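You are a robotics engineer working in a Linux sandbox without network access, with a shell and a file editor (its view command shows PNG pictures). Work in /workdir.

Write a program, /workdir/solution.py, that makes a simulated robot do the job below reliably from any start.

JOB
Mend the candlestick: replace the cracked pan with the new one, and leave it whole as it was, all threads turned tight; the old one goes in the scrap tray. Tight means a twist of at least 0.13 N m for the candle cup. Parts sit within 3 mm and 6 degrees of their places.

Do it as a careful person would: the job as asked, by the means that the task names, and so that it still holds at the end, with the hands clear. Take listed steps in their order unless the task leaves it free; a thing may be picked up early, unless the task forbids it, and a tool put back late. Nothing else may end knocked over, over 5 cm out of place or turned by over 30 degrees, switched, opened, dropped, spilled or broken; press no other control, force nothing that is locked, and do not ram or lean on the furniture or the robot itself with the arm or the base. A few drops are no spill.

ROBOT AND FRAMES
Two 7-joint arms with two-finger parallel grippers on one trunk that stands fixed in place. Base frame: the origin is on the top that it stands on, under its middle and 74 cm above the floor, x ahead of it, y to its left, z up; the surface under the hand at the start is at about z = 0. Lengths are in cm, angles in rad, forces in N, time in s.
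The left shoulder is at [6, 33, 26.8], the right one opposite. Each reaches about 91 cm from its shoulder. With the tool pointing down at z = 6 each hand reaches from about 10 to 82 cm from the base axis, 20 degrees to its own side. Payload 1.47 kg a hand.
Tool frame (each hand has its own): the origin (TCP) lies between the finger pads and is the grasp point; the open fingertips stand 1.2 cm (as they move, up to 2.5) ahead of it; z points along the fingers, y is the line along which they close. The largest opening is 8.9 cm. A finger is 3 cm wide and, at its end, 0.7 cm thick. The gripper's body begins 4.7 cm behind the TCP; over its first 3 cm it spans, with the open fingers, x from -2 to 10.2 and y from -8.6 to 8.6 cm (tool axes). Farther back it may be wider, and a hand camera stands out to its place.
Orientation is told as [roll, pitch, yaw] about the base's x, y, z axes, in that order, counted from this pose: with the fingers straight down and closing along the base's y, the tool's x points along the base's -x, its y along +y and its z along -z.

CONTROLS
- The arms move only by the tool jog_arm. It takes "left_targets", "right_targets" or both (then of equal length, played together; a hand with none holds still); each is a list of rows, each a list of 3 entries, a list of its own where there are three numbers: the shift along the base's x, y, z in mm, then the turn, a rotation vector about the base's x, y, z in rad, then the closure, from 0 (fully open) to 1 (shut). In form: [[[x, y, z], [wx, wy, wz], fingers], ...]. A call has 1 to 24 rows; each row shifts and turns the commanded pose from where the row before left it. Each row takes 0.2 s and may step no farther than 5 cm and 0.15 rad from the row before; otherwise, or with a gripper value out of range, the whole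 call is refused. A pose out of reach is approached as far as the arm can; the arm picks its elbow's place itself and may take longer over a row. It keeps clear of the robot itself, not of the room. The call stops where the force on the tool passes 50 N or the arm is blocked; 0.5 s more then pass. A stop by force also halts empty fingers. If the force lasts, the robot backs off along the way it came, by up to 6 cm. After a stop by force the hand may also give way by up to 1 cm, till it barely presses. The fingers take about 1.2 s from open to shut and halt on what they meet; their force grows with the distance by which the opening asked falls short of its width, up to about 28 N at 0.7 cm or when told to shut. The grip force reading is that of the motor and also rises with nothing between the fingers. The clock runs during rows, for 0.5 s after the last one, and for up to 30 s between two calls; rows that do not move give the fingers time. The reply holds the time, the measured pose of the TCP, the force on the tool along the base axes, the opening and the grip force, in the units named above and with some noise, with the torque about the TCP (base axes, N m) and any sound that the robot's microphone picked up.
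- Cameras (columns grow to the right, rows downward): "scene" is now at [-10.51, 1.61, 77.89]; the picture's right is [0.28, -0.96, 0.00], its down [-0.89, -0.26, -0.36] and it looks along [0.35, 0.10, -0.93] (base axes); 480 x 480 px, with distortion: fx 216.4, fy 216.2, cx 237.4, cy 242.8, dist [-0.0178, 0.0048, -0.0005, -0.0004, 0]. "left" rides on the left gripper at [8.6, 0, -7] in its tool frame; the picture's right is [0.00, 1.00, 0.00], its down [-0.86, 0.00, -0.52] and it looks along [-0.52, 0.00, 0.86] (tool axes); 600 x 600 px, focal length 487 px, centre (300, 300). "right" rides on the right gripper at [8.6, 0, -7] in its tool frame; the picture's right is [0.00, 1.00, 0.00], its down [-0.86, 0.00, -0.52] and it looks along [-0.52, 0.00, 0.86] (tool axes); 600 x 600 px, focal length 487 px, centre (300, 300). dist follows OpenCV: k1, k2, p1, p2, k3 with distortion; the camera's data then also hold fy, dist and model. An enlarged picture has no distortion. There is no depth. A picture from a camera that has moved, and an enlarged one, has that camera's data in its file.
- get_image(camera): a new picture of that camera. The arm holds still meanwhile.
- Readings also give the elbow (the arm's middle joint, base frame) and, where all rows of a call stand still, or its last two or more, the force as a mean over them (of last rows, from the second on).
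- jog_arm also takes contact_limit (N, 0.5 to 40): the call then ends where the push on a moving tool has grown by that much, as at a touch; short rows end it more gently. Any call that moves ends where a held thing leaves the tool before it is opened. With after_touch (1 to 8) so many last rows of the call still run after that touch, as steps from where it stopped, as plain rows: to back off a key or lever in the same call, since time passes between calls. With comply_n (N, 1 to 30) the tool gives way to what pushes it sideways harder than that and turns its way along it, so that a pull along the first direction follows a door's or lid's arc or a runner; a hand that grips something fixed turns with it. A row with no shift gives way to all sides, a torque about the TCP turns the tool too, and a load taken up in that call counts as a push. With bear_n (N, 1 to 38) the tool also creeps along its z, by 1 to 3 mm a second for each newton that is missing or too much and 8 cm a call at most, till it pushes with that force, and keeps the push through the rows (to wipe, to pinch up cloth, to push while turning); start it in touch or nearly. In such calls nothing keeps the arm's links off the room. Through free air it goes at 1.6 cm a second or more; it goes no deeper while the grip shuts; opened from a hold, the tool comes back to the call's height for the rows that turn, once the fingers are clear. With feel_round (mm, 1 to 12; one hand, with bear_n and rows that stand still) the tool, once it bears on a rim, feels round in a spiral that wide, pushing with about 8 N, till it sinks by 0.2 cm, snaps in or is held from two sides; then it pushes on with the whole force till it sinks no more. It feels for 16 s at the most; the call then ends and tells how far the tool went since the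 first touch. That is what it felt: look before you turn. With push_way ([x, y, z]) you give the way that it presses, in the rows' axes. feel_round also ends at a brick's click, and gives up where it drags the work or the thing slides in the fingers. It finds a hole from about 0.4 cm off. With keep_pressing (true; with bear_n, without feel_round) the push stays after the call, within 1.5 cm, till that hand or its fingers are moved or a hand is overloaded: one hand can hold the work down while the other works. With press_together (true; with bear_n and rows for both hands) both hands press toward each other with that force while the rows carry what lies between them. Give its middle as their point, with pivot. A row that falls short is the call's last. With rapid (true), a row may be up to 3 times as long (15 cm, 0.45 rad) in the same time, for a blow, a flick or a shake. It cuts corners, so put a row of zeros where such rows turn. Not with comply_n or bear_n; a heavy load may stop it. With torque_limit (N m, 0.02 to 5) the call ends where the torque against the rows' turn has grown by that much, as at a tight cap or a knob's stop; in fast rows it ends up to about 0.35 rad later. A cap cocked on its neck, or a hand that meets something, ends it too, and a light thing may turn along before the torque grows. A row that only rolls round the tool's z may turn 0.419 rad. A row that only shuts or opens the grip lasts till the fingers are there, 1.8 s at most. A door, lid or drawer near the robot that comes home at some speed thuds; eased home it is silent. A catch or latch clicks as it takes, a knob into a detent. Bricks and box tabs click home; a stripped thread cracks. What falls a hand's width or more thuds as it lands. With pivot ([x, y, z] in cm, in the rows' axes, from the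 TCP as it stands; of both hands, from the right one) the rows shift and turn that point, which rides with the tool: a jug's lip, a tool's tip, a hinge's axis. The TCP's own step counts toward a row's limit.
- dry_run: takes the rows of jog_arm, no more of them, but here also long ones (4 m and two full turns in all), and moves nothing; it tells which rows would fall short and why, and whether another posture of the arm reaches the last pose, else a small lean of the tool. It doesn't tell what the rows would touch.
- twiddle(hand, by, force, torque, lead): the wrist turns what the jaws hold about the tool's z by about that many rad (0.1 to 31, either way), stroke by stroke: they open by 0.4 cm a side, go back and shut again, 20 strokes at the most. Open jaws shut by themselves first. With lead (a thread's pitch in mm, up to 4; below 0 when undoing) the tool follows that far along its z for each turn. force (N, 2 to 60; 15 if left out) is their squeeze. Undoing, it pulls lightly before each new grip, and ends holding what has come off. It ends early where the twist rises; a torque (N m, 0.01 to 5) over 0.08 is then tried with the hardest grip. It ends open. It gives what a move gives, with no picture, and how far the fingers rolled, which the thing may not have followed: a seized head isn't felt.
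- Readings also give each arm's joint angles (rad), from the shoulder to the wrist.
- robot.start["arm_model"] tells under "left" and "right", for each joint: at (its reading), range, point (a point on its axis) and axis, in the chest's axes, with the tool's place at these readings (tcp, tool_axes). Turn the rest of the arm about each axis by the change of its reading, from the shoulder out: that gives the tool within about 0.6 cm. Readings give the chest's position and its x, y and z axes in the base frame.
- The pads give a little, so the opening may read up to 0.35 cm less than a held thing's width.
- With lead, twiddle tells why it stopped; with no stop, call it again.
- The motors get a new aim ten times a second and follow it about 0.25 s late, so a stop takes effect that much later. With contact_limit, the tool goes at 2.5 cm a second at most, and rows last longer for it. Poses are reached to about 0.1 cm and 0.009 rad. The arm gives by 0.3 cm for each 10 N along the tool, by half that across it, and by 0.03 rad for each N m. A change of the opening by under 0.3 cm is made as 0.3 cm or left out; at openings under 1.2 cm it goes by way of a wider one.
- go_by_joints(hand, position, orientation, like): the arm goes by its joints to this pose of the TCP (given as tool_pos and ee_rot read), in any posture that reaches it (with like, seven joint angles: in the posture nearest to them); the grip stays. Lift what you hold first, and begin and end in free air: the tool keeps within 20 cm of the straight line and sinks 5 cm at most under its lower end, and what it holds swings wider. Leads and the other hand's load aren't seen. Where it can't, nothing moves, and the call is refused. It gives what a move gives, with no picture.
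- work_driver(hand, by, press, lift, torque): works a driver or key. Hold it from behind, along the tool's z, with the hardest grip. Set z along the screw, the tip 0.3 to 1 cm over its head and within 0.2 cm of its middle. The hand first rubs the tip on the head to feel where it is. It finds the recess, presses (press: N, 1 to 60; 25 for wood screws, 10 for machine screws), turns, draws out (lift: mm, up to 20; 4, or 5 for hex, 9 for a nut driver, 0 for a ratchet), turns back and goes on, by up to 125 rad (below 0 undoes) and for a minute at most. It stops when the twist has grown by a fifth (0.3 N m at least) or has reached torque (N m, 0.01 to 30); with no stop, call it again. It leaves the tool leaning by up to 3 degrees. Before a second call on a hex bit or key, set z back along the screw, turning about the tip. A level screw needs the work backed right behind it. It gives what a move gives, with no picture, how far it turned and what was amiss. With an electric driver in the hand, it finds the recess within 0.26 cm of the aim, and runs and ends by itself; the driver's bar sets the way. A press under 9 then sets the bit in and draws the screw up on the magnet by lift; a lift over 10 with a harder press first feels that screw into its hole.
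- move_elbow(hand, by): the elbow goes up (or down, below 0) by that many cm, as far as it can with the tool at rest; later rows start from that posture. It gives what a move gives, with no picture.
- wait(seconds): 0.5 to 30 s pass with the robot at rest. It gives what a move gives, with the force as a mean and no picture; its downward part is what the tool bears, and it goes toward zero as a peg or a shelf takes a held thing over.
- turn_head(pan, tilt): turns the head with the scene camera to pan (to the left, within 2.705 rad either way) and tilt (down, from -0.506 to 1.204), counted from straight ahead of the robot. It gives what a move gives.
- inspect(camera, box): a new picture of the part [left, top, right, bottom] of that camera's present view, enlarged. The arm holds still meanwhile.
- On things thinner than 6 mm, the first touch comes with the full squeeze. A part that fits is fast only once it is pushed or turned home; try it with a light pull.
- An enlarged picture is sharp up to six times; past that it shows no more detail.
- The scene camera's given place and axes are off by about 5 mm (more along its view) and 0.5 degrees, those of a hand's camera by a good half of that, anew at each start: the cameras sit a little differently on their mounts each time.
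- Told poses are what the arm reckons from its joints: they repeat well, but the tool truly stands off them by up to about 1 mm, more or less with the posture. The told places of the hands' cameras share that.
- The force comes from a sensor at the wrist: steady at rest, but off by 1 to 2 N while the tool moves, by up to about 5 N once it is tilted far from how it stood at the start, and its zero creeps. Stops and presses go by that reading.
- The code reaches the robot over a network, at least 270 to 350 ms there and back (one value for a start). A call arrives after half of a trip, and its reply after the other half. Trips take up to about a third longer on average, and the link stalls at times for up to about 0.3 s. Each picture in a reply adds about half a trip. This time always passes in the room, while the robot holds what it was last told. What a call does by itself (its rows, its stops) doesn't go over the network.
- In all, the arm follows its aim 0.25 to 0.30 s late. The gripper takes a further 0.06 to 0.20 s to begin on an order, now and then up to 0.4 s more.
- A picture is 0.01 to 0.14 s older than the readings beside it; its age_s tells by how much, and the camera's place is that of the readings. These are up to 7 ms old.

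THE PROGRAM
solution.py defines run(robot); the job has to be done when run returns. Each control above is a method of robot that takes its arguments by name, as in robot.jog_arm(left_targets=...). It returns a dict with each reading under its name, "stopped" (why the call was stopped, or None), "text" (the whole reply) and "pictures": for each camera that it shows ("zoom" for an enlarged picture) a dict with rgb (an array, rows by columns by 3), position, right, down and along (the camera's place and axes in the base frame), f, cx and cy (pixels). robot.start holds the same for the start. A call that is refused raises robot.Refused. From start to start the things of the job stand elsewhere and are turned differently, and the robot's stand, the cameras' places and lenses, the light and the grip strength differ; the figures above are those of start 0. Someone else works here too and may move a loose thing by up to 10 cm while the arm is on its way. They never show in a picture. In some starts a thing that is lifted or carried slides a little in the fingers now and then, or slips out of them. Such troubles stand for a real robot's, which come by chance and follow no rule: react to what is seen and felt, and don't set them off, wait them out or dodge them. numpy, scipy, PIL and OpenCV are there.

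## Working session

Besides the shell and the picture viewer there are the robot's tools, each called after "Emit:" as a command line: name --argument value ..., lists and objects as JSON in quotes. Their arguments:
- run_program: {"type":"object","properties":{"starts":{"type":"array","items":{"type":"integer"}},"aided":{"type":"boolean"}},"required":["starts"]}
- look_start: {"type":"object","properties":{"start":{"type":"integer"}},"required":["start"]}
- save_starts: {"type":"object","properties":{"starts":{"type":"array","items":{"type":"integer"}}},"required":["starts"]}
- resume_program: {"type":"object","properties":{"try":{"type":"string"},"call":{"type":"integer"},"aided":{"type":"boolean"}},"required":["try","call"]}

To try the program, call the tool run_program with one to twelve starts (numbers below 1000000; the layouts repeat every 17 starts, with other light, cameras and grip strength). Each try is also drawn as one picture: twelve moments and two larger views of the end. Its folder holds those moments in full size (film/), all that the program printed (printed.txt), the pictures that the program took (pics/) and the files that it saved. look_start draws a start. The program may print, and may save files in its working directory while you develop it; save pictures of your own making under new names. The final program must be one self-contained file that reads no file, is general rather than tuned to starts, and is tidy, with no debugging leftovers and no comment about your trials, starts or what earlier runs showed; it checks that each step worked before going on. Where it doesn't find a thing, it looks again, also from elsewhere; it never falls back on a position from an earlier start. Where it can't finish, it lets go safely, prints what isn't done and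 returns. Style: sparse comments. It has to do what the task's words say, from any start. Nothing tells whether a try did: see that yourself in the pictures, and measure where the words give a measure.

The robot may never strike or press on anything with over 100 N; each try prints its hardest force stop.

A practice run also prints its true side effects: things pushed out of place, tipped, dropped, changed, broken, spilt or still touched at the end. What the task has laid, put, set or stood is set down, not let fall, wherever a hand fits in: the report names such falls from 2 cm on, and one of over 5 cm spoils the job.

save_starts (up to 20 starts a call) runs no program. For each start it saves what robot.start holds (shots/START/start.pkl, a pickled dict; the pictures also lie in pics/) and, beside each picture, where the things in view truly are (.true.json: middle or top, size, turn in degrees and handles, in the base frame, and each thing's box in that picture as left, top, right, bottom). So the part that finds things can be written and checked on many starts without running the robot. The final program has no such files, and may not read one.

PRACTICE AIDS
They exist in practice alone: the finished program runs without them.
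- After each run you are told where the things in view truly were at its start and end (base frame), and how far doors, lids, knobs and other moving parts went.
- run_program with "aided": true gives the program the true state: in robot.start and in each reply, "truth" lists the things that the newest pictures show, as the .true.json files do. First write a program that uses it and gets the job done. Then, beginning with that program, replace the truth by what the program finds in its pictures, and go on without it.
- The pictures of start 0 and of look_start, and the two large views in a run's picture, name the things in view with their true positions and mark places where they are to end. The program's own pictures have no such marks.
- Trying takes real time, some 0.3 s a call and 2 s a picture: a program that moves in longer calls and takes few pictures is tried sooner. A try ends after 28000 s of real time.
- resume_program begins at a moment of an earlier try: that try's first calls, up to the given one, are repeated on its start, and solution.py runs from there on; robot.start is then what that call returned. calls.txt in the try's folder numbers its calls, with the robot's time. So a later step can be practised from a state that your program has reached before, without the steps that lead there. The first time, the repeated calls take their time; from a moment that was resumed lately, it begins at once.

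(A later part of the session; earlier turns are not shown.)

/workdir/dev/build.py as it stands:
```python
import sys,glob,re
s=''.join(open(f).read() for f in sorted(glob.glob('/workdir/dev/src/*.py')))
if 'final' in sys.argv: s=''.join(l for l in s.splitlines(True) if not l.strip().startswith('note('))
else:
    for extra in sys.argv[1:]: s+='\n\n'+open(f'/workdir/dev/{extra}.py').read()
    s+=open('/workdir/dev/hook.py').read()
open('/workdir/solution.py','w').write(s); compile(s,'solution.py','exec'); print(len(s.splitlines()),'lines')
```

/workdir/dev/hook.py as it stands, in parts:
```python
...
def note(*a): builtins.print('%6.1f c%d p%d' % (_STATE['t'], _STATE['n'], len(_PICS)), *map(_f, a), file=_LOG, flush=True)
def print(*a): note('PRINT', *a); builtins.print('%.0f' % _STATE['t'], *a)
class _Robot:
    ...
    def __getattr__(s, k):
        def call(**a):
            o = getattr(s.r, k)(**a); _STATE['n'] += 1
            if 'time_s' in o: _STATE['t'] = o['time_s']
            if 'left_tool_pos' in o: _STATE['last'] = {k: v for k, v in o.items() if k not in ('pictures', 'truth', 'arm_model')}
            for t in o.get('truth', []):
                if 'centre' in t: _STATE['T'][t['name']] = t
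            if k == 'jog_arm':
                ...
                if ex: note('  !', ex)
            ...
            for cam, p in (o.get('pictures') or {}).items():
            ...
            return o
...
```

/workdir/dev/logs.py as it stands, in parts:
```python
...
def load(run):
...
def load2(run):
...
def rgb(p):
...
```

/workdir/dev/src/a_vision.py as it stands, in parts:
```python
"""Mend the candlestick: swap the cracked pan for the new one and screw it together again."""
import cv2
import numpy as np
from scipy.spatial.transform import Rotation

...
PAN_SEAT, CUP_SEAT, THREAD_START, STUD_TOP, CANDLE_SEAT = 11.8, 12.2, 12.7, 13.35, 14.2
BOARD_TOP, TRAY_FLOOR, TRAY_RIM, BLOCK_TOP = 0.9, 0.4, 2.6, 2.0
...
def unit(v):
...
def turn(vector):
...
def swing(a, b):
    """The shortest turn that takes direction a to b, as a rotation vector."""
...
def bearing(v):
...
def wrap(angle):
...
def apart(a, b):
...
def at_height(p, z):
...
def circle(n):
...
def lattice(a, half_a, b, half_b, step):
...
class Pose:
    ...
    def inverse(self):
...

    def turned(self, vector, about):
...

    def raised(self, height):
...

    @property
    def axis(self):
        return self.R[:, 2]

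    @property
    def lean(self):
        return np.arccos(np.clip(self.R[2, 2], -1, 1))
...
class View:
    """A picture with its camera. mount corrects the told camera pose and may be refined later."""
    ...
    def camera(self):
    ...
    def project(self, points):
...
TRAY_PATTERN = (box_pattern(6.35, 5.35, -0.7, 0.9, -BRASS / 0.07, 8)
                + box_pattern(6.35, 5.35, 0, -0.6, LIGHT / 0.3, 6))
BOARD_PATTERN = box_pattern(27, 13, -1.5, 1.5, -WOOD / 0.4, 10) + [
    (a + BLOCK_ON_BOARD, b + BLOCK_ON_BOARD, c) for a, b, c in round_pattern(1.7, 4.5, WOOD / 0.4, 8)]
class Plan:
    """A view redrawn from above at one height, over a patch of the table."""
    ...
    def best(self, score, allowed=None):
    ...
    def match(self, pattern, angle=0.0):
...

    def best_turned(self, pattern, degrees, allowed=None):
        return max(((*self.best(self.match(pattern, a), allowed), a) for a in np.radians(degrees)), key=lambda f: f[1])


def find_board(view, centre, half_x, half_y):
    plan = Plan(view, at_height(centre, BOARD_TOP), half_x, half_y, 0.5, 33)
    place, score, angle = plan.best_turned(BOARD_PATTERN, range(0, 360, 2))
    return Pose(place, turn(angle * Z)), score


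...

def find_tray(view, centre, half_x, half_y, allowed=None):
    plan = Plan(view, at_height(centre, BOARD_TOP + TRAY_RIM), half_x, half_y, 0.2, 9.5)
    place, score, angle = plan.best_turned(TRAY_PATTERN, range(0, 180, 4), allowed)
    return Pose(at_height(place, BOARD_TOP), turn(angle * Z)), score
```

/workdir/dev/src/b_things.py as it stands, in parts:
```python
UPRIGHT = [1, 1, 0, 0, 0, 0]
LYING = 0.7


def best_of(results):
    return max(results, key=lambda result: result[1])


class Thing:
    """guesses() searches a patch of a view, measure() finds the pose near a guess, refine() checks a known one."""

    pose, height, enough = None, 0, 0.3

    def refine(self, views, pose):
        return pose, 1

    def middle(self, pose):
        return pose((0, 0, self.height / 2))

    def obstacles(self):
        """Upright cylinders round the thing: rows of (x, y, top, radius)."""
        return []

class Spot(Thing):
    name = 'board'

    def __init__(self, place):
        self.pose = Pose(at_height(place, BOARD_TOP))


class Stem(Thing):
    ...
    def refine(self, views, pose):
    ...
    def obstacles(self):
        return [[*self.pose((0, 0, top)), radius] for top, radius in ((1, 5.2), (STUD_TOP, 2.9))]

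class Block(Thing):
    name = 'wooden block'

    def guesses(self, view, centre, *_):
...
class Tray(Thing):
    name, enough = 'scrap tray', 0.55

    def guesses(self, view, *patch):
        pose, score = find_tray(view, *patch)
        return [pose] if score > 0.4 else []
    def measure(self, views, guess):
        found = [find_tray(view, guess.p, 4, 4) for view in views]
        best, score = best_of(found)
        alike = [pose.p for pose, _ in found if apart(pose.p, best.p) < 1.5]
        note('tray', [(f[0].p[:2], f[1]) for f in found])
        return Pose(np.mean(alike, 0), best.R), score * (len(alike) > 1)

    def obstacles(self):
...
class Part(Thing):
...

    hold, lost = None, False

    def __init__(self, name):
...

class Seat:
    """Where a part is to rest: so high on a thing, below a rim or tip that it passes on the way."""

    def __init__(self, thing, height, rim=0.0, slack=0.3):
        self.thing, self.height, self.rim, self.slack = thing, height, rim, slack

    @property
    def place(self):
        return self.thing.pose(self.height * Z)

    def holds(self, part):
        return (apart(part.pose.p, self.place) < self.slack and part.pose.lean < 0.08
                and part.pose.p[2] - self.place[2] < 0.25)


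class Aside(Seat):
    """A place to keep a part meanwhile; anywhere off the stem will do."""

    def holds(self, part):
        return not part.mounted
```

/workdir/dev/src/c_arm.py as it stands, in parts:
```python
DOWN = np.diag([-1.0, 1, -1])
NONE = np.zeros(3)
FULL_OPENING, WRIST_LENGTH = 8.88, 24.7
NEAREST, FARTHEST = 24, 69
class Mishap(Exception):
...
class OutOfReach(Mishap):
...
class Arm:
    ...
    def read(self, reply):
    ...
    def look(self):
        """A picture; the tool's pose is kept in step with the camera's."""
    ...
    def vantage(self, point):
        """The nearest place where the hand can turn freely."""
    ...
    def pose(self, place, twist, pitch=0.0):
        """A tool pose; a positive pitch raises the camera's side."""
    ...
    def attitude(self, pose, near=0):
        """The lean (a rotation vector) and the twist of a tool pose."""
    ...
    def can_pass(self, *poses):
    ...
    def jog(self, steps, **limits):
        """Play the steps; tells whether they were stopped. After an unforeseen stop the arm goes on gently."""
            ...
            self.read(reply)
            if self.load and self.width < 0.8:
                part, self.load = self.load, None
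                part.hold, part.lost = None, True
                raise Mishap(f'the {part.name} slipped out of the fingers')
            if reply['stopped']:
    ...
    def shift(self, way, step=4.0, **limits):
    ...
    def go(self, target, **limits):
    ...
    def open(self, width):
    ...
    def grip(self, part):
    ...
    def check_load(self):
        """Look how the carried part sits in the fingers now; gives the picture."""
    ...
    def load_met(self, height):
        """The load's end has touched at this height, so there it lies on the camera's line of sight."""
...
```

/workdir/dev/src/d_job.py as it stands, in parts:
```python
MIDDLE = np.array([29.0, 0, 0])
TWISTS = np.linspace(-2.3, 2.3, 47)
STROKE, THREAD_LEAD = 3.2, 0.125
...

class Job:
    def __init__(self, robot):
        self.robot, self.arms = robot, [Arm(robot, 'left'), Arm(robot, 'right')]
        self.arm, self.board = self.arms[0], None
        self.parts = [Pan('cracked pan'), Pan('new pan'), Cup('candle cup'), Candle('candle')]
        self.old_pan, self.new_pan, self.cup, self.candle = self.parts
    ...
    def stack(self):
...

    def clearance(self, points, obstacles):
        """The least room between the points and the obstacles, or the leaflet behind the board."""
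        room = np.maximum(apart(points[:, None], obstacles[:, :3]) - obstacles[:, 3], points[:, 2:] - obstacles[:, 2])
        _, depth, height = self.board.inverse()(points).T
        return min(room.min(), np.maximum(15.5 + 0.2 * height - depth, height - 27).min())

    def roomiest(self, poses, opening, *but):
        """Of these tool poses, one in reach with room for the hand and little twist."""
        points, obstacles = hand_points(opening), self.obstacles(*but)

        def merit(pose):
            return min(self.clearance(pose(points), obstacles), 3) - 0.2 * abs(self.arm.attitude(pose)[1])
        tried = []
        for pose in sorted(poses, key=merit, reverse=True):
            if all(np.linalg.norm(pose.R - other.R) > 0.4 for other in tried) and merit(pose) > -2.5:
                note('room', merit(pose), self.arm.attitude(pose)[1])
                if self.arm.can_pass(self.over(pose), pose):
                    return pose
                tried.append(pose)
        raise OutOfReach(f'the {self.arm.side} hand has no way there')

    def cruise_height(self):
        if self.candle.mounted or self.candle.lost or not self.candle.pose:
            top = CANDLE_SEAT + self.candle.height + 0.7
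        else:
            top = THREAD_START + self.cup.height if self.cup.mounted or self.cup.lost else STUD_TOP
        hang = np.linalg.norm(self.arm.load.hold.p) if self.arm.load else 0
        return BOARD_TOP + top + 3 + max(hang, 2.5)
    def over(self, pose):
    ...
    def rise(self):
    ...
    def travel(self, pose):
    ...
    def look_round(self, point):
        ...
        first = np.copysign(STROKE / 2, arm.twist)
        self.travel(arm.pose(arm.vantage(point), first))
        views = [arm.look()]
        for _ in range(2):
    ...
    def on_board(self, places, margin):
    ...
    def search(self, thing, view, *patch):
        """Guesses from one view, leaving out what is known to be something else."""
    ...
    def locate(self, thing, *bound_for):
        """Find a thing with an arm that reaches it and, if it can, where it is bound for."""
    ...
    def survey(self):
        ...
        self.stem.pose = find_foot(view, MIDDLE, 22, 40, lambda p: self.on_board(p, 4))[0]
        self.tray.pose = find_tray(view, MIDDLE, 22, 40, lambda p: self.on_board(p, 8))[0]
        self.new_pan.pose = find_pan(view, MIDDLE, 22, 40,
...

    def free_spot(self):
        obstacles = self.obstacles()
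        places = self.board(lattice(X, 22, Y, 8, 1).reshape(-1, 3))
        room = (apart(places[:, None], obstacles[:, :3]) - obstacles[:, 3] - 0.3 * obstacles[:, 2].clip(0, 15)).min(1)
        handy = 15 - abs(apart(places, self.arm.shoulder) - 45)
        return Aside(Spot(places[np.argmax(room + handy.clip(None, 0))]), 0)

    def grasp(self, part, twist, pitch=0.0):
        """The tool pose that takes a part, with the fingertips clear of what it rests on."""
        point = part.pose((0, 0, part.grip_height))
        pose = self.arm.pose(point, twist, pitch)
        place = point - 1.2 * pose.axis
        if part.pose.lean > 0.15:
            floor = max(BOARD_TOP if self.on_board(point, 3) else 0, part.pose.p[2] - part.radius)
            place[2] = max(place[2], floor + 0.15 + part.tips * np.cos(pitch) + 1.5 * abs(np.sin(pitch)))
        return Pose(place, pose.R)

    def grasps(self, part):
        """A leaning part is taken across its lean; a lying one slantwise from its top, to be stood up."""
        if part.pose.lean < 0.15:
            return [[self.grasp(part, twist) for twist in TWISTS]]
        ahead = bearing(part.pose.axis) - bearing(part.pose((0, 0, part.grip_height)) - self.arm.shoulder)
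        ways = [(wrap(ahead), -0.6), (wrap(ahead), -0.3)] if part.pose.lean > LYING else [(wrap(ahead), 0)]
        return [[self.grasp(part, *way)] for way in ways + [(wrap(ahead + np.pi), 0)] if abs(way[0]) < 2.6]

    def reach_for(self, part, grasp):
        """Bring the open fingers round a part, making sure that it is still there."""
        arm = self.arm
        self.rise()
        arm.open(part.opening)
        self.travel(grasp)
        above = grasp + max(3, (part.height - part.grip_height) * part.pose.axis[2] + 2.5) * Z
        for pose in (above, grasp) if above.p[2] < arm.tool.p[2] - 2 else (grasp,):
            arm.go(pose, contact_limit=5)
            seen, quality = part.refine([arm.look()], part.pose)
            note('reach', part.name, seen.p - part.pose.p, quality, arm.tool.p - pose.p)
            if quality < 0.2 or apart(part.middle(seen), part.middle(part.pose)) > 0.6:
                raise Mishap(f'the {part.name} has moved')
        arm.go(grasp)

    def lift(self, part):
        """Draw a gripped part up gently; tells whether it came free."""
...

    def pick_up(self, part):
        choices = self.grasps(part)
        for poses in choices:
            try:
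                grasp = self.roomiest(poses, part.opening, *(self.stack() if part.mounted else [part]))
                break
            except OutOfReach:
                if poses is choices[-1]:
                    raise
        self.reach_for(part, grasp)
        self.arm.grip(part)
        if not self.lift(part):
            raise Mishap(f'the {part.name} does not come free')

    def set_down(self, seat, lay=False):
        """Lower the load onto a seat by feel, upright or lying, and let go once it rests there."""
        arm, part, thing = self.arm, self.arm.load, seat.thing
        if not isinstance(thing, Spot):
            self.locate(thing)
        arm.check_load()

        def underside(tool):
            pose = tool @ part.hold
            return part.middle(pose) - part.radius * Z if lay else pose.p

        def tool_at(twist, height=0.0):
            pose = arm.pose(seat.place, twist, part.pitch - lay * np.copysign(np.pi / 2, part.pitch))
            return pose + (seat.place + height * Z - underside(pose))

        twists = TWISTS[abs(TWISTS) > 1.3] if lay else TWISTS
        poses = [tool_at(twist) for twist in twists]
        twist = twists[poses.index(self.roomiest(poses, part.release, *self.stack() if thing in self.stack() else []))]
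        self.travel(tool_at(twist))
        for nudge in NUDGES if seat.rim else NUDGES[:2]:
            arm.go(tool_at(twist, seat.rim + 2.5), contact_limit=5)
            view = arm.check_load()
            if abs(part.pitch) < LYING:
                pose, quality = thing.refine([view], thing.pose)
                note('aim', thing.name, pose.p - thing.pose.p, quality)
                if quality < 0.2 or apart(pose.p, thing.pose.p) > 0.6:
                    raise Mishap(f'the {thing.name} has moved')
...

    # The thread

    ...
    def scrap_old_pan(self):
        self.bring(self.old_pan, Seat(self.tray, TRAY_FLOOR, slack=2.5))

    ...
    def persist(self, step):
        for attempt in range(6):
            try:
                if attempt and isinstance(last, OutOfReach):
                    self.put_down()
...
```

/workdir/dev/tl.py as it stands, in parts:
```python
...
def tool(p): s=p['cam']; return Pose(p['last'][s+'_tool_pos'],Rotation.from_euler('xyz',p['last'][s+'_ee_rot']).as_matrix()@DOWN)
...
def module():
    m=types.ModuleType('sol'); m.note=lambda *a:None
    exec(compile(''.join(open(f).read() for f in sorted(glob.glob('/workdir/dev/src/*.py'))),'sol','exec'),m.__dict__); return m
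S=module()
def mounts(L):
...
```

View /workdir/pics/m.png

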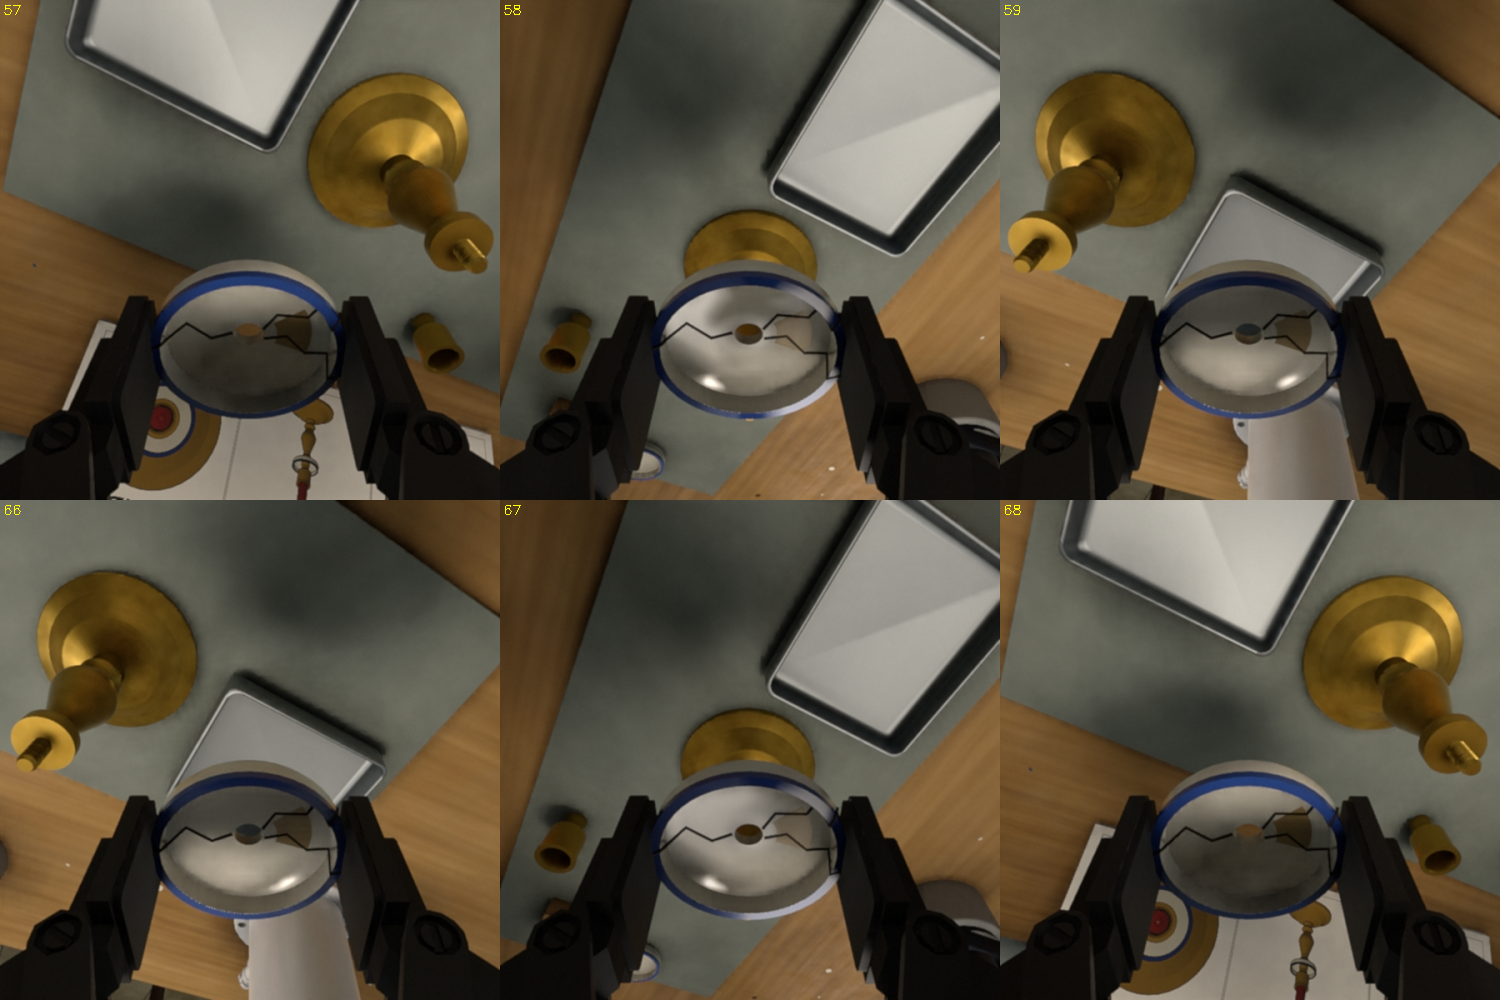

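```bash
cd /workdir && cat > dev/x_hand.py <<'E'
def run(robot):
    job = Job(robot); arm = job.arms[0]
    job.arms[1].go(job.arms[1].pose(np.array([28, -54, 38.0]), 0.8))
    eye = np.array(robot.start['pictures']['scene']['position'])
    mid = np.array([34, 10, 38.0])
    d = unit(mid - eye)
    z = unit(np.cross(d, Z)) * 1.0
    if z[1] > 0: z = -z
    up = unit(np.cross(d, z))
    for x in (up if up[2] > 0 else -up, -d):
        R = np.array([x, np.cross(z, x), z]).T
        target = Pose(mid + 12 * z, R)
        ang = Rotation.from_matrix(R @ DOWN).as_euler('xyz')
        r = robot.go_by_joints(hand='left', position=target.p.tolist(), orientation=ang.tolist()); arm.read(r)
        u, v = View(robot.start['pictures']['scene'], np.zeros(6)).project(mid).astype(int).tolist()
        for w in 8.8, 5.0:
            arm.open(w)
            robot.inspect(camera='scene', box=[u - 80, v - 80, u + 80, v + 80])
E
python dev/build.py x_hand
```

```text
1293 lines
```

Emit:
run_program --starts '[0]'

```text
start 0: the program ran to its end; ended at 20 s after 11 calls; force stops 0; side effects: none; picture: runs/022_start0/film.png
truly, at the start (base frame, cm): candlestick stem middle [20.4, 3.6, 7.6], turned -83.0 degrees; new pan middle [24.7, 31.3, 1.6], turned -53.0 degrees; red candle middle [20.4, 3.6, 21.0], turned -83.0 degrees; candle cup middle [20.4, 3.6, 15.3], turned -83.0 degrees; cracked pan middle [20.4, 3.6, 13.4], turned -83.0 degrees; scrap tray top [22.4, -12.4, 1.3], turned -91.0 degrees; candlestick leaflet middle [52.5, 0.5, 13.3], turned -88.0 degrees; scrap tray middle [22.4, -12.4, 2.2], turned -91.0 degrees; candlestick project board middle [26.6, 5.5, 1.5], turned -91.0 degrees
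truly, at the end (base frame, cm): candlestick stem middle [20.4, 3.6, 7.6], turned -83.0 degrees; new pan middle [24.7, 31.3, 1.6], turned -53.0 degrees; red candle middle [20.4, 3.6, 21.0], turned -83.0 degrees; candle cup middle [20.4, 3.6, 15.3], turned -83.0 degrees; cracked pan middle [20.4, 3.6, 13.4], turned -83.0 degrees; scrap tray top [22.4, -12.4, 1.3], turned -91.0 degrees; candlestick leaflet middle [52.5, 0.5, 13.3], turned -88.0 degrees; candlestick project board middle [26.6, 5.5, 1.5], turned -91.0 degrees; scrap tray middle [22.4, -12.4, 2.2], turned -91.0 degrees
```

```bash
cd /workdir && cat > /tmp/v.py <<'E'
import sys; sys.path[:0]=['dev']
from tl import *
L=load2('022_start0'); ims=[]
for k,p in enumerate(L):
    rgb(p); v=S.View(p,np.zeros(6)); t=S.Pose(p['last']['left_tool_pos'],Rotation.from_euler('xyz',p['last']['left_ee_rot']).as_matrix()@DOWN)
    a=X if k<2 else Y
    g=S.lattice(a,14,Z,20,0.05)+[0,0,-16]
    im=cv2.remap(p['rgb'],v.project(t(g)).astype(np.float32),None,cv2.INTER_LINEAR); im=(255*(im/255.)**0.6).astype(np.uint8)
    o=im.copy()
    for c in range(-14,15,2): cv2.line(o,(0,int((c+14)*20)),(800,int((c+14)*20)),(0,255,0) if c else (255,0,0),1); cv2.putText(im,str(c),(2,int((c+14)*20)),0,.4,(255,255,0))
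    for c in range(-36,5,2): cv2.line(o,(int((c+36)*20),0),(int((c+36)*20),560),(0,255,0) if c else (255,0,0),1); cv2.putText(im,str(c),(int((c+36)*20),12),0,.4,(255,255,0))
    ims.append((im*0.75+o*0.25).astype(np.uint8))
cv2.imwrite('pics/m.png',np.vstack([np.hstack(ims[:2]),np.hstack(ims[2:])])[:,:,::-1])
E
python /tmp/v.py
```

```text
(no output)
```

View /workdir/pics/m.png

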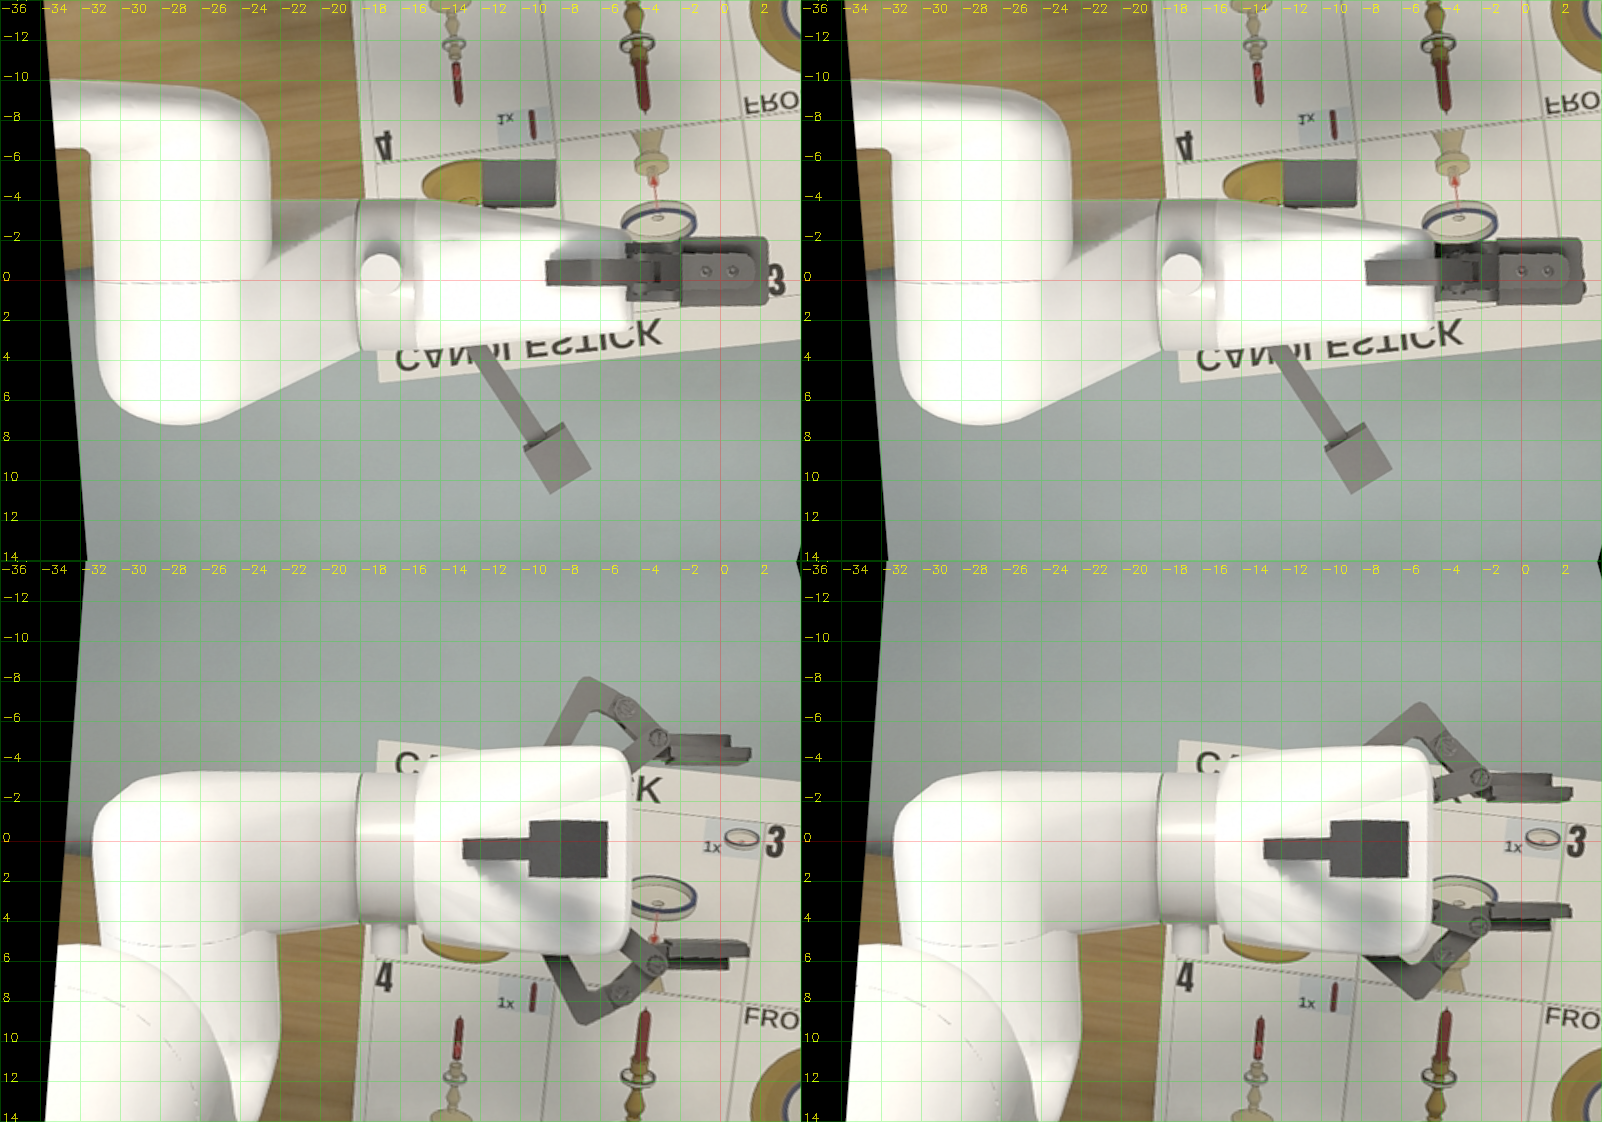

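```bash
cd /workdir && cat > /tmp/t.py <<'E'
import sys,re,glob; sys.path[:0]=['dev']
from tl import *
def joint(views,centre,h=4):
    plans=[S.Plan(v,at_height(centre,3.5),h,h,0.2,9.5) for v in views]
    return max(((*plans[0].best(np.mean([p.match(S.TRAY_PATTERN,a) for p in plans],0)),a) for a in np.radians(range(0,180,4))),key=lambda f:f[1])
for run in ['021_start110']+[f'017_start{k}' for k in (101,102,103,105,107,108,109,111,112)]:
    L=load2(run); M=mounts(L); n=0
    for l in open(f'runs/{run}/log.txt'):
        m=re.search(r' p(\d+) examine scrap tray \[ *([-\d.]+) +([-\d.]+).*?\] [\d.]+ ([\d.]+)',l)
        if m and n<17:
            n+=1; k=int(m[1]); vs=[S.View(rgb(p),M[p['cam']]) for p in L[k-3:k]]
            p,s,a=joint(vs,np.array([float(m[2]),float(m[3]),0]))
            print(run,k,m[2],m[3],m[4],'->',p.round(1),round(s,2),round(np.degrees(a)))
E
python /tmp/t.py
cat > dev/x_foot.py <<'E'
def run(robot):
    job = Job(robot); job.survey(); arm = job.arm
    arm.closure = 1.0; arm.jog([(NONE, NONE)])
    way = unit(at_height(job.stem.pose.p - arm.shoulder, 0)); way = turn(1.2 * Z) @ way
    for r in 8, 6.2, 5.7, 5.2, 4.7, 4.2, 3.7, 3.2:
        p = job.stem.pose.p + r * way
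        tw = wrap(bearing(way) - bearing(p - arm.shoulder))
        pose = arm.pose(p + 6 * Z, tw, 0)
        pose = arm.pose(p + 6 * Z, tw, -0.5)
        corner = pose((1.5, 0, 2.5)) - pose.p
        pose = pose + at_height(-corner, 0)
        if r == 8: job.travel(pose + 3 * way)
        arm.go(pose, contact_limit=5)
        t = arm.shift(-4 * Z, 0.1, contact_limit=2)
        c = arm.tool((1.5, 0, 2.5)); d = arm.tool((-1.5, 0, 2.5))
        print(r, t, apart(c, job.stem.pose.p).round(2), c[2].round(2), apart(d, job.stem.pose.p).round(2), d[2].round(2))
        arm.go(pose)
    job.rise()
E
python dev/build.py x_foot
```

```text
021_start110 60 21.6 -21.9 0.523 -> [ 21.6 -21.9   3.5] 0.4 88
021_start110 66 17.5 -21.4 0.338 -> [ 21.3 -21.8   3.5] 0.36 84
021_start110 69 21.6 -21.9 0.518 -> [ 21.6 -21.9   3.5] 0.43 88
021_start110 72 21.5 -22. 0.516 -> [ 21.7 -22.    3.5] 0.43 88
021_start110 76 21.5 -22. 0.516 -> [ 21.7 -22.    3.5] 0.43 88
021_start110 82 19.8 -4.1 0.346 -> [20.  -2.1  3.5] 0.25 16
021_start110 85 26.1 30.3 0.300 -> [22.9 26.5  3.5] 0.14 48
021_start110 88 43. 27.6 0.000 -> [43.8 24.8  3.5] 0.14 84
021_start110 94 21.1 11.4 0.370 -> [21.3 15.2  3.5] 0.25 176
021_start110 97 15.6 27. 0.000 -> [15.4 28.   3.5] 0.18 156
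021_start110 100 36. 24.3 0.308 -> [36.2 25.3  3.5] 0.18 88
021_start110 116 21.53 -21.93 0.532 -> [ 21.7 -21.9   3.5] 0.41 88
021_start110 122 16.6 -21.4 0.000 -> [ 20.6 -22.    3.5] 0.24 80
021_start110 125 21.7 -21.9 0.518 -> [ 21.7 -21.9   3.5] 0.41 88
021_start110 128 21.5 -22. 0.513 -> [ 21.7 -22.    3.5] 0.44 88
021_start110 132 21.6 -21.9 0.522 -> [ 21.6 -21.9   3.5] 0.41 88
021_start110 138 19.4 -2.4 0.000 -> [19.8 -2.2  3.5] 0.23 12
017_start101 62 26.47 -30.53 0.762 -> [ 26.5 -30.5   3.5] 0.69 88
017_start102 62 22.33 -12.47 0.752 -> [ 22.1 -12.5   3.5] 0.58 88
017_start103 62 19.2 -12.6 0.883 -> [ 19.4 -12.6   3.5] 0.77 0
017_start105 64 23.67 -21.67 0.747 -> [ 23.5 -21.5   3.5] 0.6 80
017_start107 62 27.73 -11.13 0.740 -> [ 27.7 -11.1   3.5] 0.61 88
017_start108 60 23.27 -7.2 0.797 -> [23.1 -7.2  3.5] 0.64 80
017_start109 62 21.87 -10.93 0.756 -> [ 21.9 -10.9   3.5] 0.63 88
017_start111 62 21.27 -20.27 0.818 -> [ 21.3 -20.3   3.5] 0.7 88
017_start112 64 27. -15.47 0.693 -> [ 27.  -15.5   3.5] 0.58 88
1293 lines
```

Emit:
run_program --starts '[104]'

```text
start 104: the program ran to its end; ended at 127 s after 50 calls; force stops 0; side effects: cs stem is still touched; picture: runs/023_start104/film.png
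truly, at the start (base frame, cm): candlestick stem middle [23.9, -2.6, 7.6], turned -127.0 degrees; new pan middle [29.7, 16.8, 1.6], turned -167.0 degrees; red candle middle [23.9, -2.6, 21.0], turned -127.0 degrees; candle cup middle [23.9, -2.6, 15.3], turned -127.0 degrees; cracked pan middle [23.9, -2.6, 13.4], turned -127.0 degrees; scrap tray top [25.3, -23.5, 1.3], turned -92.0 degrees; scrap tray middle [25.3, -23.5, 2.2], turned -92.0 degrees; candlestick project board middle [29.8, -5.6, 1.5], turned -92.0 degrees; candlestick leaflet middle [59.0, 0.8, 13.3], turned -86.0 degrees
truly, at the end (base frame, cm): candlestick stem middle [23.8, -2.6, 7.6], turned -128.0 degrees; new pan middle [29.7, 16.8, 1.6], turned -167.0 degrees; red candle middle [23.8, -2.6, 21.0], turned -128.0 degrees; candle cup middle [23.8, -2.6, 15.3], turned -128.0 degrees; cracked pan middle [23.8, -2.6, 13.4], turned -128.0 degrees; scrap tray top [25.3, -23.5, 1.3], turned -92.0 degrees; candlestick project board middle [29.8, -5.6, 1.4], turned -92.0 degrees; scrap tray middle [25.3, -23.5, 2.2], turned -92.0 degrees; candlestick leaflet middle [59.0, 0.8, 13.3], turned -86.0 degrees
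70 8 True 8.08 0.78 5.46 2.23
81 6.2 True 6.3 0.8 3.67 2.25
92 5.7 True 5.69 1.11 3.06 2.56
101 5.2 True 5.17 1.43 2.53 2.86
109 4.7 True 4.74 1.72 2.1 3.15
117 4.2 True 4.26 1.97 1.63 3.41
124 3.7 True 3.79 2.24 1.16 3.69
Traceback (most recent call last):
  File "solution.py", line 1289, in run
    try: _run(_Robot(robot))
         ~~~~^^^^^^^^^^^^^^^
  File "solution.py", line 1253, in run
    arm.go(pose, contact_limit=5)
    ~~~~~~^^^^^^^^^^^^^^^^^^^^^^^
  File "solution.py", line 752, in go
    raise Mishap('the hand met something on its way')
<run_path>.Mishap: the hand met something on its way
```

```bash
cd /workdir && cp -r dev/src dev/src_021 && python - <<'E'
import re
def sub(path, old, new):
    s=open(path).read(); assert s.count(old)==1,(path,old,s.count(old)); open(path,'w').write(s.replace(old,new))
A,B,C,D=('dev/src/'+n for n in('a_vision.py','b_things.py','c_arm.py','d_job.py'))

# tray: joint score over views
sub(A,'''    def best_turned(self, pattern, degrees, allowed=None):
        return max(((*self.best(self.match(pattern, a), allowed), a) for a in np.radians(degrees)), key=lambda f: f[1])


def find_board(view, centre, half_x, half_y):
    plan = Plan(view, at_height(centre, BOARD_TOP), half_x, half_y, 0.5, 33)
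    place, score, angle = plan.best_turned(BOARD_PATTERN, range(0, 360, 2))
    return Pose(place, turn(angle * Z)), score
''','''
def best_of(results):
    return max(results, key=lambda result: result[1])


def best_turned(plans, pattern, degrees, allowed=None):
    results = []
    for angle in np.radians(degrees):
        place, score = plans[0].best(np.mean([plan.match(pattern, angle) for plan in plans], 0), allowed)
        results.append((Pose(at_height(place, BOARD_TOP), turn(angle * Z)), score))
    return best_of(results)


def find_board(view, centre, half_x, half_y):
    plan = Plan(view, at_height(centre, BOARD_TOP), half_x, half_y, 0.5, 33)
    return best_turned([plan], BOARD_PATTERN, range(0, 360, 2))
''')
sub(A,'''def find_tray(view, centre, half_x, half_y, allowed=None):
    plan = Plan(view, at_height(centre, BOARD_TOP + TRAY_RIM), half_x, half_y, 0.2, 9.5)
    place, score, angle = plan.best_turned(TRAY_PATTERN, range(0, 180, 4), allowed)
    return Pose(at_height(place, BOARD_TOP), turn(angle * Z)), score
''','''def find_tray(views, centre, half_x, half_y, allowed=None):
    plans = [Plan(view, at_height(centre, BOARD_TOP + TRAY_RIM), half_x, half_y, 0.2, 9.5) for view in views]
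    return best_turned(plans, TRAY_PATTERN, range(0, 180, 4), allowed)
''')
sub(B,'''

def best_of(results):
    return max(results, key=lambda result: result[1])
''','')
sub(B,"    pose, height, enough = None, 0, 0.3\n","    pose, height, enough, lost = None, 0, 0.3, False\n")
sub(B,"    name = 'wooden block'\n","    name, lost = 'wooden block', True\n")
sub(B,"    name, enough = 'scrap tray', 0.55\n","    name, enough, lost = 'scrap tray', 0.32, True\n")
sub(B,"pose, score = find_tray(view, *patch)","pose, score = find_tray([view], *patch)")
sub(B,'''        found = [find_tray(view, guess.p, 4, 4) for view in views]
        best, score = best_of(found)
        alike = [pose.p for pose, _ in found if apart(pose.p, best.p) < 1.5]
        note('tray', [(f[0].p[:2], f[1]) for f in found])
        return Pose(np.mean(alike, 0), best.R), score * (len(alike) > 1)
''','''        return find_tray(views, guess.p, 4, 4)
''')
sub(B,"    hold, lost = None, False\n","    hold = None\n")
sub(B,"for top, radius in ((1, 5.2), (STUD_TOP, 2.9))]","for top, radius in ((PAN_SEAT, 1.7), (STUD_TOP, 0.5))]")
sub(B,'''    @property
    def pitch(self):
        """How far its top is turned from the wrist toward the camera."""
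        return np.arctan2(self.hold.axis[0], -self.hold.axis[2])

''','''    @property
    def pitch(self):
        return pitch_of(self.hold)

''')
sub(B,'''LYING = 0.7
''','''SLANTED, LYING = 0.25, 0.7


def pitch_of(hold):
    """How far the top of a held part is turned from the wrist toward the camera."""
    return np.arctan2(hold.axis[0], -hold.axis[2])
''')

sub(C,'''            if self.load and self.width < 0.8:
                part, self.load = self.load, None
                part.hold, part.lost = None, True
''','''            if self.load and (self.width < self.load.width - 0.9 or 'left the tool' in str(reply['stopped'])):
                part, self.load = self.load, None
                part.pose, part.hold, part.lost = Pose(at_height(self.tool.p, BOARD_TOP)), None, True
''')

s=open(D).read()
a=s.index('TWISTS = '); b=s.index('class Job:')
s=s[:a]+'''TWISTS, PITCHES = np.linspace(-2.6, 2.6, 27), (0, -0.3, -0.6, 0.4, 0.8)
STROKE, THREAD_LEAD = 3.2, 0.125
TIGHT = 0.22
NUDGES = [NONE, NONE, NONE, *0.12 * circle(4), *0.22 * circle(6)]
# The mast, and each arm's pedestal and shoulder: (x, y, top, radius).
ROBOT = [[0, 0, 80, 6], [6, 33, 2, 8], [6, -33, 2, 8], [6, 33, 45, 12], [6, -33, 45, 12]]
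# The gripper's body, the wrist and the camera, as boxes in the tool's frame.
HAND = [((-2.5, -5.2, -7), (2.5, 5.2, -4.6)), ((-3.2, -5.2, -11), (3.2, 5.2, -7)),
        ((-3.8, -4.5, -22), (3.8, 4.5, -11)), ((-5, -5, -31), (5, 5, -22)), ((3, -1.5, -11), (10.5, 1.5, -6))]


def hand_points(opening):
    fingers = [(x, side * (opening / 2 + out), z) for x in (-1.5, 0, 1.5) for side in (-1, 1)
               for out, z in ((0, 2.3), (0.7, 2.3), (1.5, 0.5), (1.5, -2), (3, -3.5), (4.6, -5.5))]
    return np.array(fingers + [p for box in HAND for p in product(*np.linspace(*box, 6).T)])


def stands(pitch):
    """Whether the hand can lean far enough to stand up a part held at this pitch."""
    return -0.85 < pitch < 1.15


'''+s[b:]
a=s.index('    def clearance('); b=s.index('    def cruise_height(')
s=s[:a]+'''    def clearance(self, points, obstacles):
        """The least room between the points and the obstacles, or the leaflet behind the board."""
        room = np.maximum(cdist(points[:, :2], obstacles[:, :2]) - obstacles[:, 3], points[:, 2:] - obstacles[:, 2])
        _, depth, height = self.board.inverse()(points).T
        return min(room.min(), np.maximum(15.5 + 0.2 * height - depth, height - 27).min())

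    def ground(self, points):
        """The height of the table, board, tray or foot under the points."""
        foot = np.interp(apart(points, self.stem.pose.p), [2.5, 5.3, 5.4], [2.2, 0.6, 0])
        return BOARD_TOP * self.on_board(points, 0.5) + foot + TRAY_FLOOR * (apart(points, self.tray.pose.p) < 5.5)

    def roomiest(self, poses, costs, opening, *but):
        """Of these tool poses, a new one in reach with room for the hand, little twist and little cost."""
        points, obstacles = hand_points(opening), self.obstacles(*but)
        rooms = np.array([self.clearance(pose(points), obstacles) for pose in poses])
        twists = np.abs([self.arm.attitude(pose)[1] for pose in poses])
        tried = list(self.failed)
        for i in np.argsort(0.2 * twists + costs - 4 * np.tanh(rooms)):
            pose = poses[i]
            if rooms[i] > -0.3 and twists[i] < 2.75 and not any(map(pose.resembles, tried)):
                note('room', rooms[i], twists[i], self.arm.attitude(pose)[0], np.broadcast_to(costs, len(poses))[i])
                if self.arm.can_pass(self.over(pose), pose):
                    return pose
                tried.append(pose)
        raise OutOfReach(f'the {self.arm.side} hand has no way there')

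'''+s[b:]
s=s.replace("        self.arm, self.board = self.arms[0], None\n","        self.arm, self.board, self.failed = self.arms[0], None, []\n")
s=s.replace('''        self.travel(arm.pose(arm.vantage(point), first))
''','''        with suppress(OutOfReach):
            self.travel(arm.pose(arm.vantage(point), first))
''')
s=s.replace("find_tray(view, MIDDLE","find_tray([view], MIDDLE")
a=s.index('    def free_spot('); b=s.index('    def lift(')
s=s[:a]+'''    def free_spot(self):
        obstacles = self.obstacles()
        places = self.board(lattice(X, 22, Y, 8, 1).reshape(-1, 3))
        room = (apart(places[:, None], obstacles[:, :3]) - obstacles[:, 3] - 0.4 * obstacles[:, 2].clip(0, 15)).min(1)
        handy = 15 - abs(apart(places, self.arm.shoulder) - 45)
        return Aside(Spot(places[np.argmax(room + handy.clip(None, 0))]), 0)

    def grasp(self, part, twist, pitch=0.0):
        """The tool pose that takes a part across its axis, with the fingertips clear of the ground."""
        point, axis = part.pose(part.grip_height * Z), part.pose.axis
        pose = self.arm.pose(point, twist, pitch)
        if part.pose.lean > 0.15:
            across = pose.R[:, 1]
            pose = pose.turned(swing(across, across - (across @ axis) * axis), point)
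        pose = pose.raised(-PAD)
        tips = pose(list(product((-1.5, 1.5), np.array([-1, 1]) * (part.opening / 2 + 0.4), [part.tips])))
        return pose + max(0, np.max(self.ground(tips) + 0.15 - tips[:, 2])) * Z

    def best_grasp(self, part):
        """Deep and square to the part if there is room; else slanted, so that it can be stood up."""
        poses, costs = [self.grasp(part, *way) for way in product(TWISTS, PITCHES)], []
        for pose in poses:
            hold = pose.inverse() @ part.pose
            pitch, shallow = pitch_of(hold), hold(part.grip_height * Z)[2] - PAD
            costs.append(3 * np.sqrt(abs(pitch)) + 1.5 * (not stands(pitch)) + 2 * shallow + abs(pose.R[2, 1]))
        return self.roomiest(poses, costs, part.opening, *(self.stack() if part.mounted else [part]))

    def reach_for(self, part, grasp):
        """Bring the open fingers round a part, making sure that it is still there."""
        arm = self.arm
        self.rise()
        arm.open(part.opening)
        self.travel(grasp)
        above = Pose(at_height(grasp.p, max(row[2] for row in part.obstacles()) + 3.8), grasp.R)
        for pose in (above, grasp) if above.p[2] < arm.tool.p[2] - 2 else (grasp,):
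            arm.go(pose, contact_limit=5)
            seen, quality = part.refine([arm.look()], part.pose)
            note('reach', part.name, seen.p - part.pose.p, quality, arm.tool.p - pose.p)
            if quality < 0.2 or apart(part.middle(seen), part.middle(part.pose)) > 0.6:
                raise Mishap(f'the {part.name} has moved')
        arm.go(grasp)

'''+s[b:]
a=s.index('    def pick_up('); b=s.index('    # The thread')
s=s[:a]+'''    def pick_up(self, part):
        self.failed.append(self.best_grasp(part))
        self.reach_for(part, self.failed[-1])
        self.arm.grip(part)
        self.failed.clear()
        if not self.lift(part):
            raise Mishap(f'the {part.name} does not come free')

    def set_down(self, seat, lay=False):
        """Lower the load onto a seat by feel, upright or lying, and let go once it rests there."""
        arm, part, thing = self.arm, self.arm.load, seat.thing
        if thing.lost:
            self.locate(thing)

        def underside(tool):
            pose = tool @ part.hold
            return part.middle(pose) - part.radius * Z if lay else pose.p

        def tool_at(twist, height=0.0):
            pose = arm.pose(seat.place, twist, part.pitch - lay * np.copysign(np.pi / 2, part.pitch))
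            return pose + (seat.place + height * Z - underside(pose))

        poses = [tool_at(twist) for twist in TWISTS]
        twist = TWISTS[poses.index(self.roomiest(poses, 0, part.release, *self.stack() if seat.rim else []))]
        self.travel(tool_at(twist))
        for nudge in NUDGES if seat.rim else NUDGES[:2]:
            arm.go(tool_at(twist, seat.rim + 2.5), contact_limit=5)
            pose, quality = thing.refine([arm.check_load()], thing.pose)
            note('aim', thing.name, pose.p - thing.pose.p, quality)
            if quality < 0.2 or apart(pose.p, thing.pose.p) > 0.6:
                break
            thing.pose = Pose(at_height(pose.p, thing.pose.p[2]), thing.pose.R)
            for _ in range(2):
                arm.go(tool_at(twist, seat.rim + 0.5) + nudge, contact_limit=5)
                arm.look()
            touched = arm.shift(-(seat.rim + 2.5) * Z, 0.2, contact_limit=3)
            short = underside(arm.tool)[2] - seat.place[2]
            note('lowered', part.name, touched, short, underside(arm.tool) - seat.place)
            if touched and seat.fits(short):
                arm.open(part.release)
                arm.shift(2 * Z, 0.5)
                self.rise()
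                return
            if touched and seat.rim:
                arm.load_met(seat.place[2] + seat.rim)
            arm.shift((seat.rim + 1.5 - min(short, seat.rim)) * Z)
        thing.lost = True
        raise Mishap(f'the {thing.name} does not take the {part.name}')

    def put_down(self):
        if self.arm.load:
            self.set_down(self.free_spot(), lay=not stands(self.arm.load.pitch))

    def bring(self, part, seat):
        """Carry a part to a seat, until it is seen to rest there. One held aslant is put down and taken anew."""
        for _ in range(6):
            if not self.arm.load:
                if seat.thing.lost:
                    self.locate(seat.thing, part.pose.p)
                self.locate(part, seat.place)
                note('holds', part.name, part.pose.p - seat.place, np.degrees(part.pose.lean))
                if seat.holds(part):
                    return
                self.pick_up(part)
            if abs(part.pitch) > SLANTED:
                self.put_down()
            else:
                self.set_down(seat)
        raise Mishap(f'the {part.name} does not stay in its place')

'''+s[b:]
s=s.replace('''        for attempt in range(6):
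            try:
                if attempt and isinstance(last, OutOfReach):''','''        last = None
        for _ in range(8):
            try:
                if isinstance(last, OutOfReach):''')
s=s.replace("Seat(self.tray, TRAY_FLOOR, slack=2.5)","InTray(self.tray, TRAY_FLOOR)")
open(D,'w').write(s)

sub(A,"import cv2\nimport numpy as np\n","from contextlib import suppress\nfrom itertools import product\n\nimport cv2\nimport numpy as np\nfrom scipy.spatial.distance import cdist\n")
sub(A,'''    @property
    def axis(self):''','''    def resembles(self, other):
        return apart(self.p, other.p) < 3 and np.linalg.norm(self.R - other.R) < 0.4

    @property
    def axis(self):''')
sub(C,"FULL_OPENING, WRIST_LENGTH = 8.88, 24.7","FULL_OPENING, WRIST_LENGTH, PAD = 8.88, 24.7, 1.2")
s=open(B).read(); a=s.index('class Seat:')
s=s[:a]+'''class Seat:
    """Where a part is to rest: so high on a thing, below a rim or tip that it passes on the way."""

    def __init__(self, thing, height, rim=0.0):
        self.thing, self.height, self.rim = thing, height, rim

    @property
    def place(self):
        return self.thing.pose(self.height * Z)

    def fits(self, short):
        """Whether a part that touches so much short of the place has gone home."""
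        return short < max(0.3, 0.35 * self.rim)

    def holds(self, part):
        return apart(part.pose.p, self.place) < 0.3 and part.pose.lean < 0.08 and part.pose.p[2] - self.place[2] < 0.25


class InTray(Seat):
    def fits(self, short):
        return abs(short) < 0.3

    def holds(self, part):
        x, y, z = self.thing.pose.inverse()(part.middle(part.pose))
        return abs(x) < 3.8 and abs(y) < 2.8 and z < TRAY_RIM - 0.8


class Aside(Seat):
    """A place to keep a part meanwhile; anywhere off the stem will do."""

    def fits(self, short):
        return short < 0.9

    def holds(self, part):
        return not part.mounted
'''
open(B,'w').write(s)
sub(B,'''class Spot(Thing):
    name = 'board'

    def __init__(self, place):
        self.pose = Pose(at_height(place, BOARD_TOP))
''','''class Spot(Thing):
    name = 'board'

    def __init__(self, place):
        self.pose = Pose(at_height(place, BOARD_TOP))
''')
E
grep -n "lost" dev/src/*.py
```

```text
dev/src/b_things.py:15:    pose, height, enough, lost = None, 0, 0.3, False
dev/src/b_things.py:75:    name, lost = 'wooden block', True
dev/src/b_things.py:89:    name, enough, lost = 'scrap tray', 0.32, True
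dev/src/b_things.py:113:        return bool(self.pose and not self.hold and not self.lost and self.pose.p[2] > PAN_SEAT)
dev/src/c_arm.py:93:                part.pose, part.hold, part.lost = Pose(at_height(self.tool.p, BOARD_TOP)), None, True
dev/src/d_job.py:73:        if self.candle.mounted or self.candle.lost or not self.candle.pose:
dev/src/d_job.py:76:            top = THREAD_START + self.cup.height if self.cup.mounted or self.cup.lost else STUD_TOP
dev/src/d_job.py:149:        if thing in self.parts and (thing.mounted or thing.lost):
dev/src/d_job.py:165:                thing.pose, thing.lost = pose, False
dev/src/d_job.py:267:        if thing.lost:
dev/src/d_job.py:302:        thing.lost = True
dev/src/d_job.py:313:                if seat.thing.lost:
```

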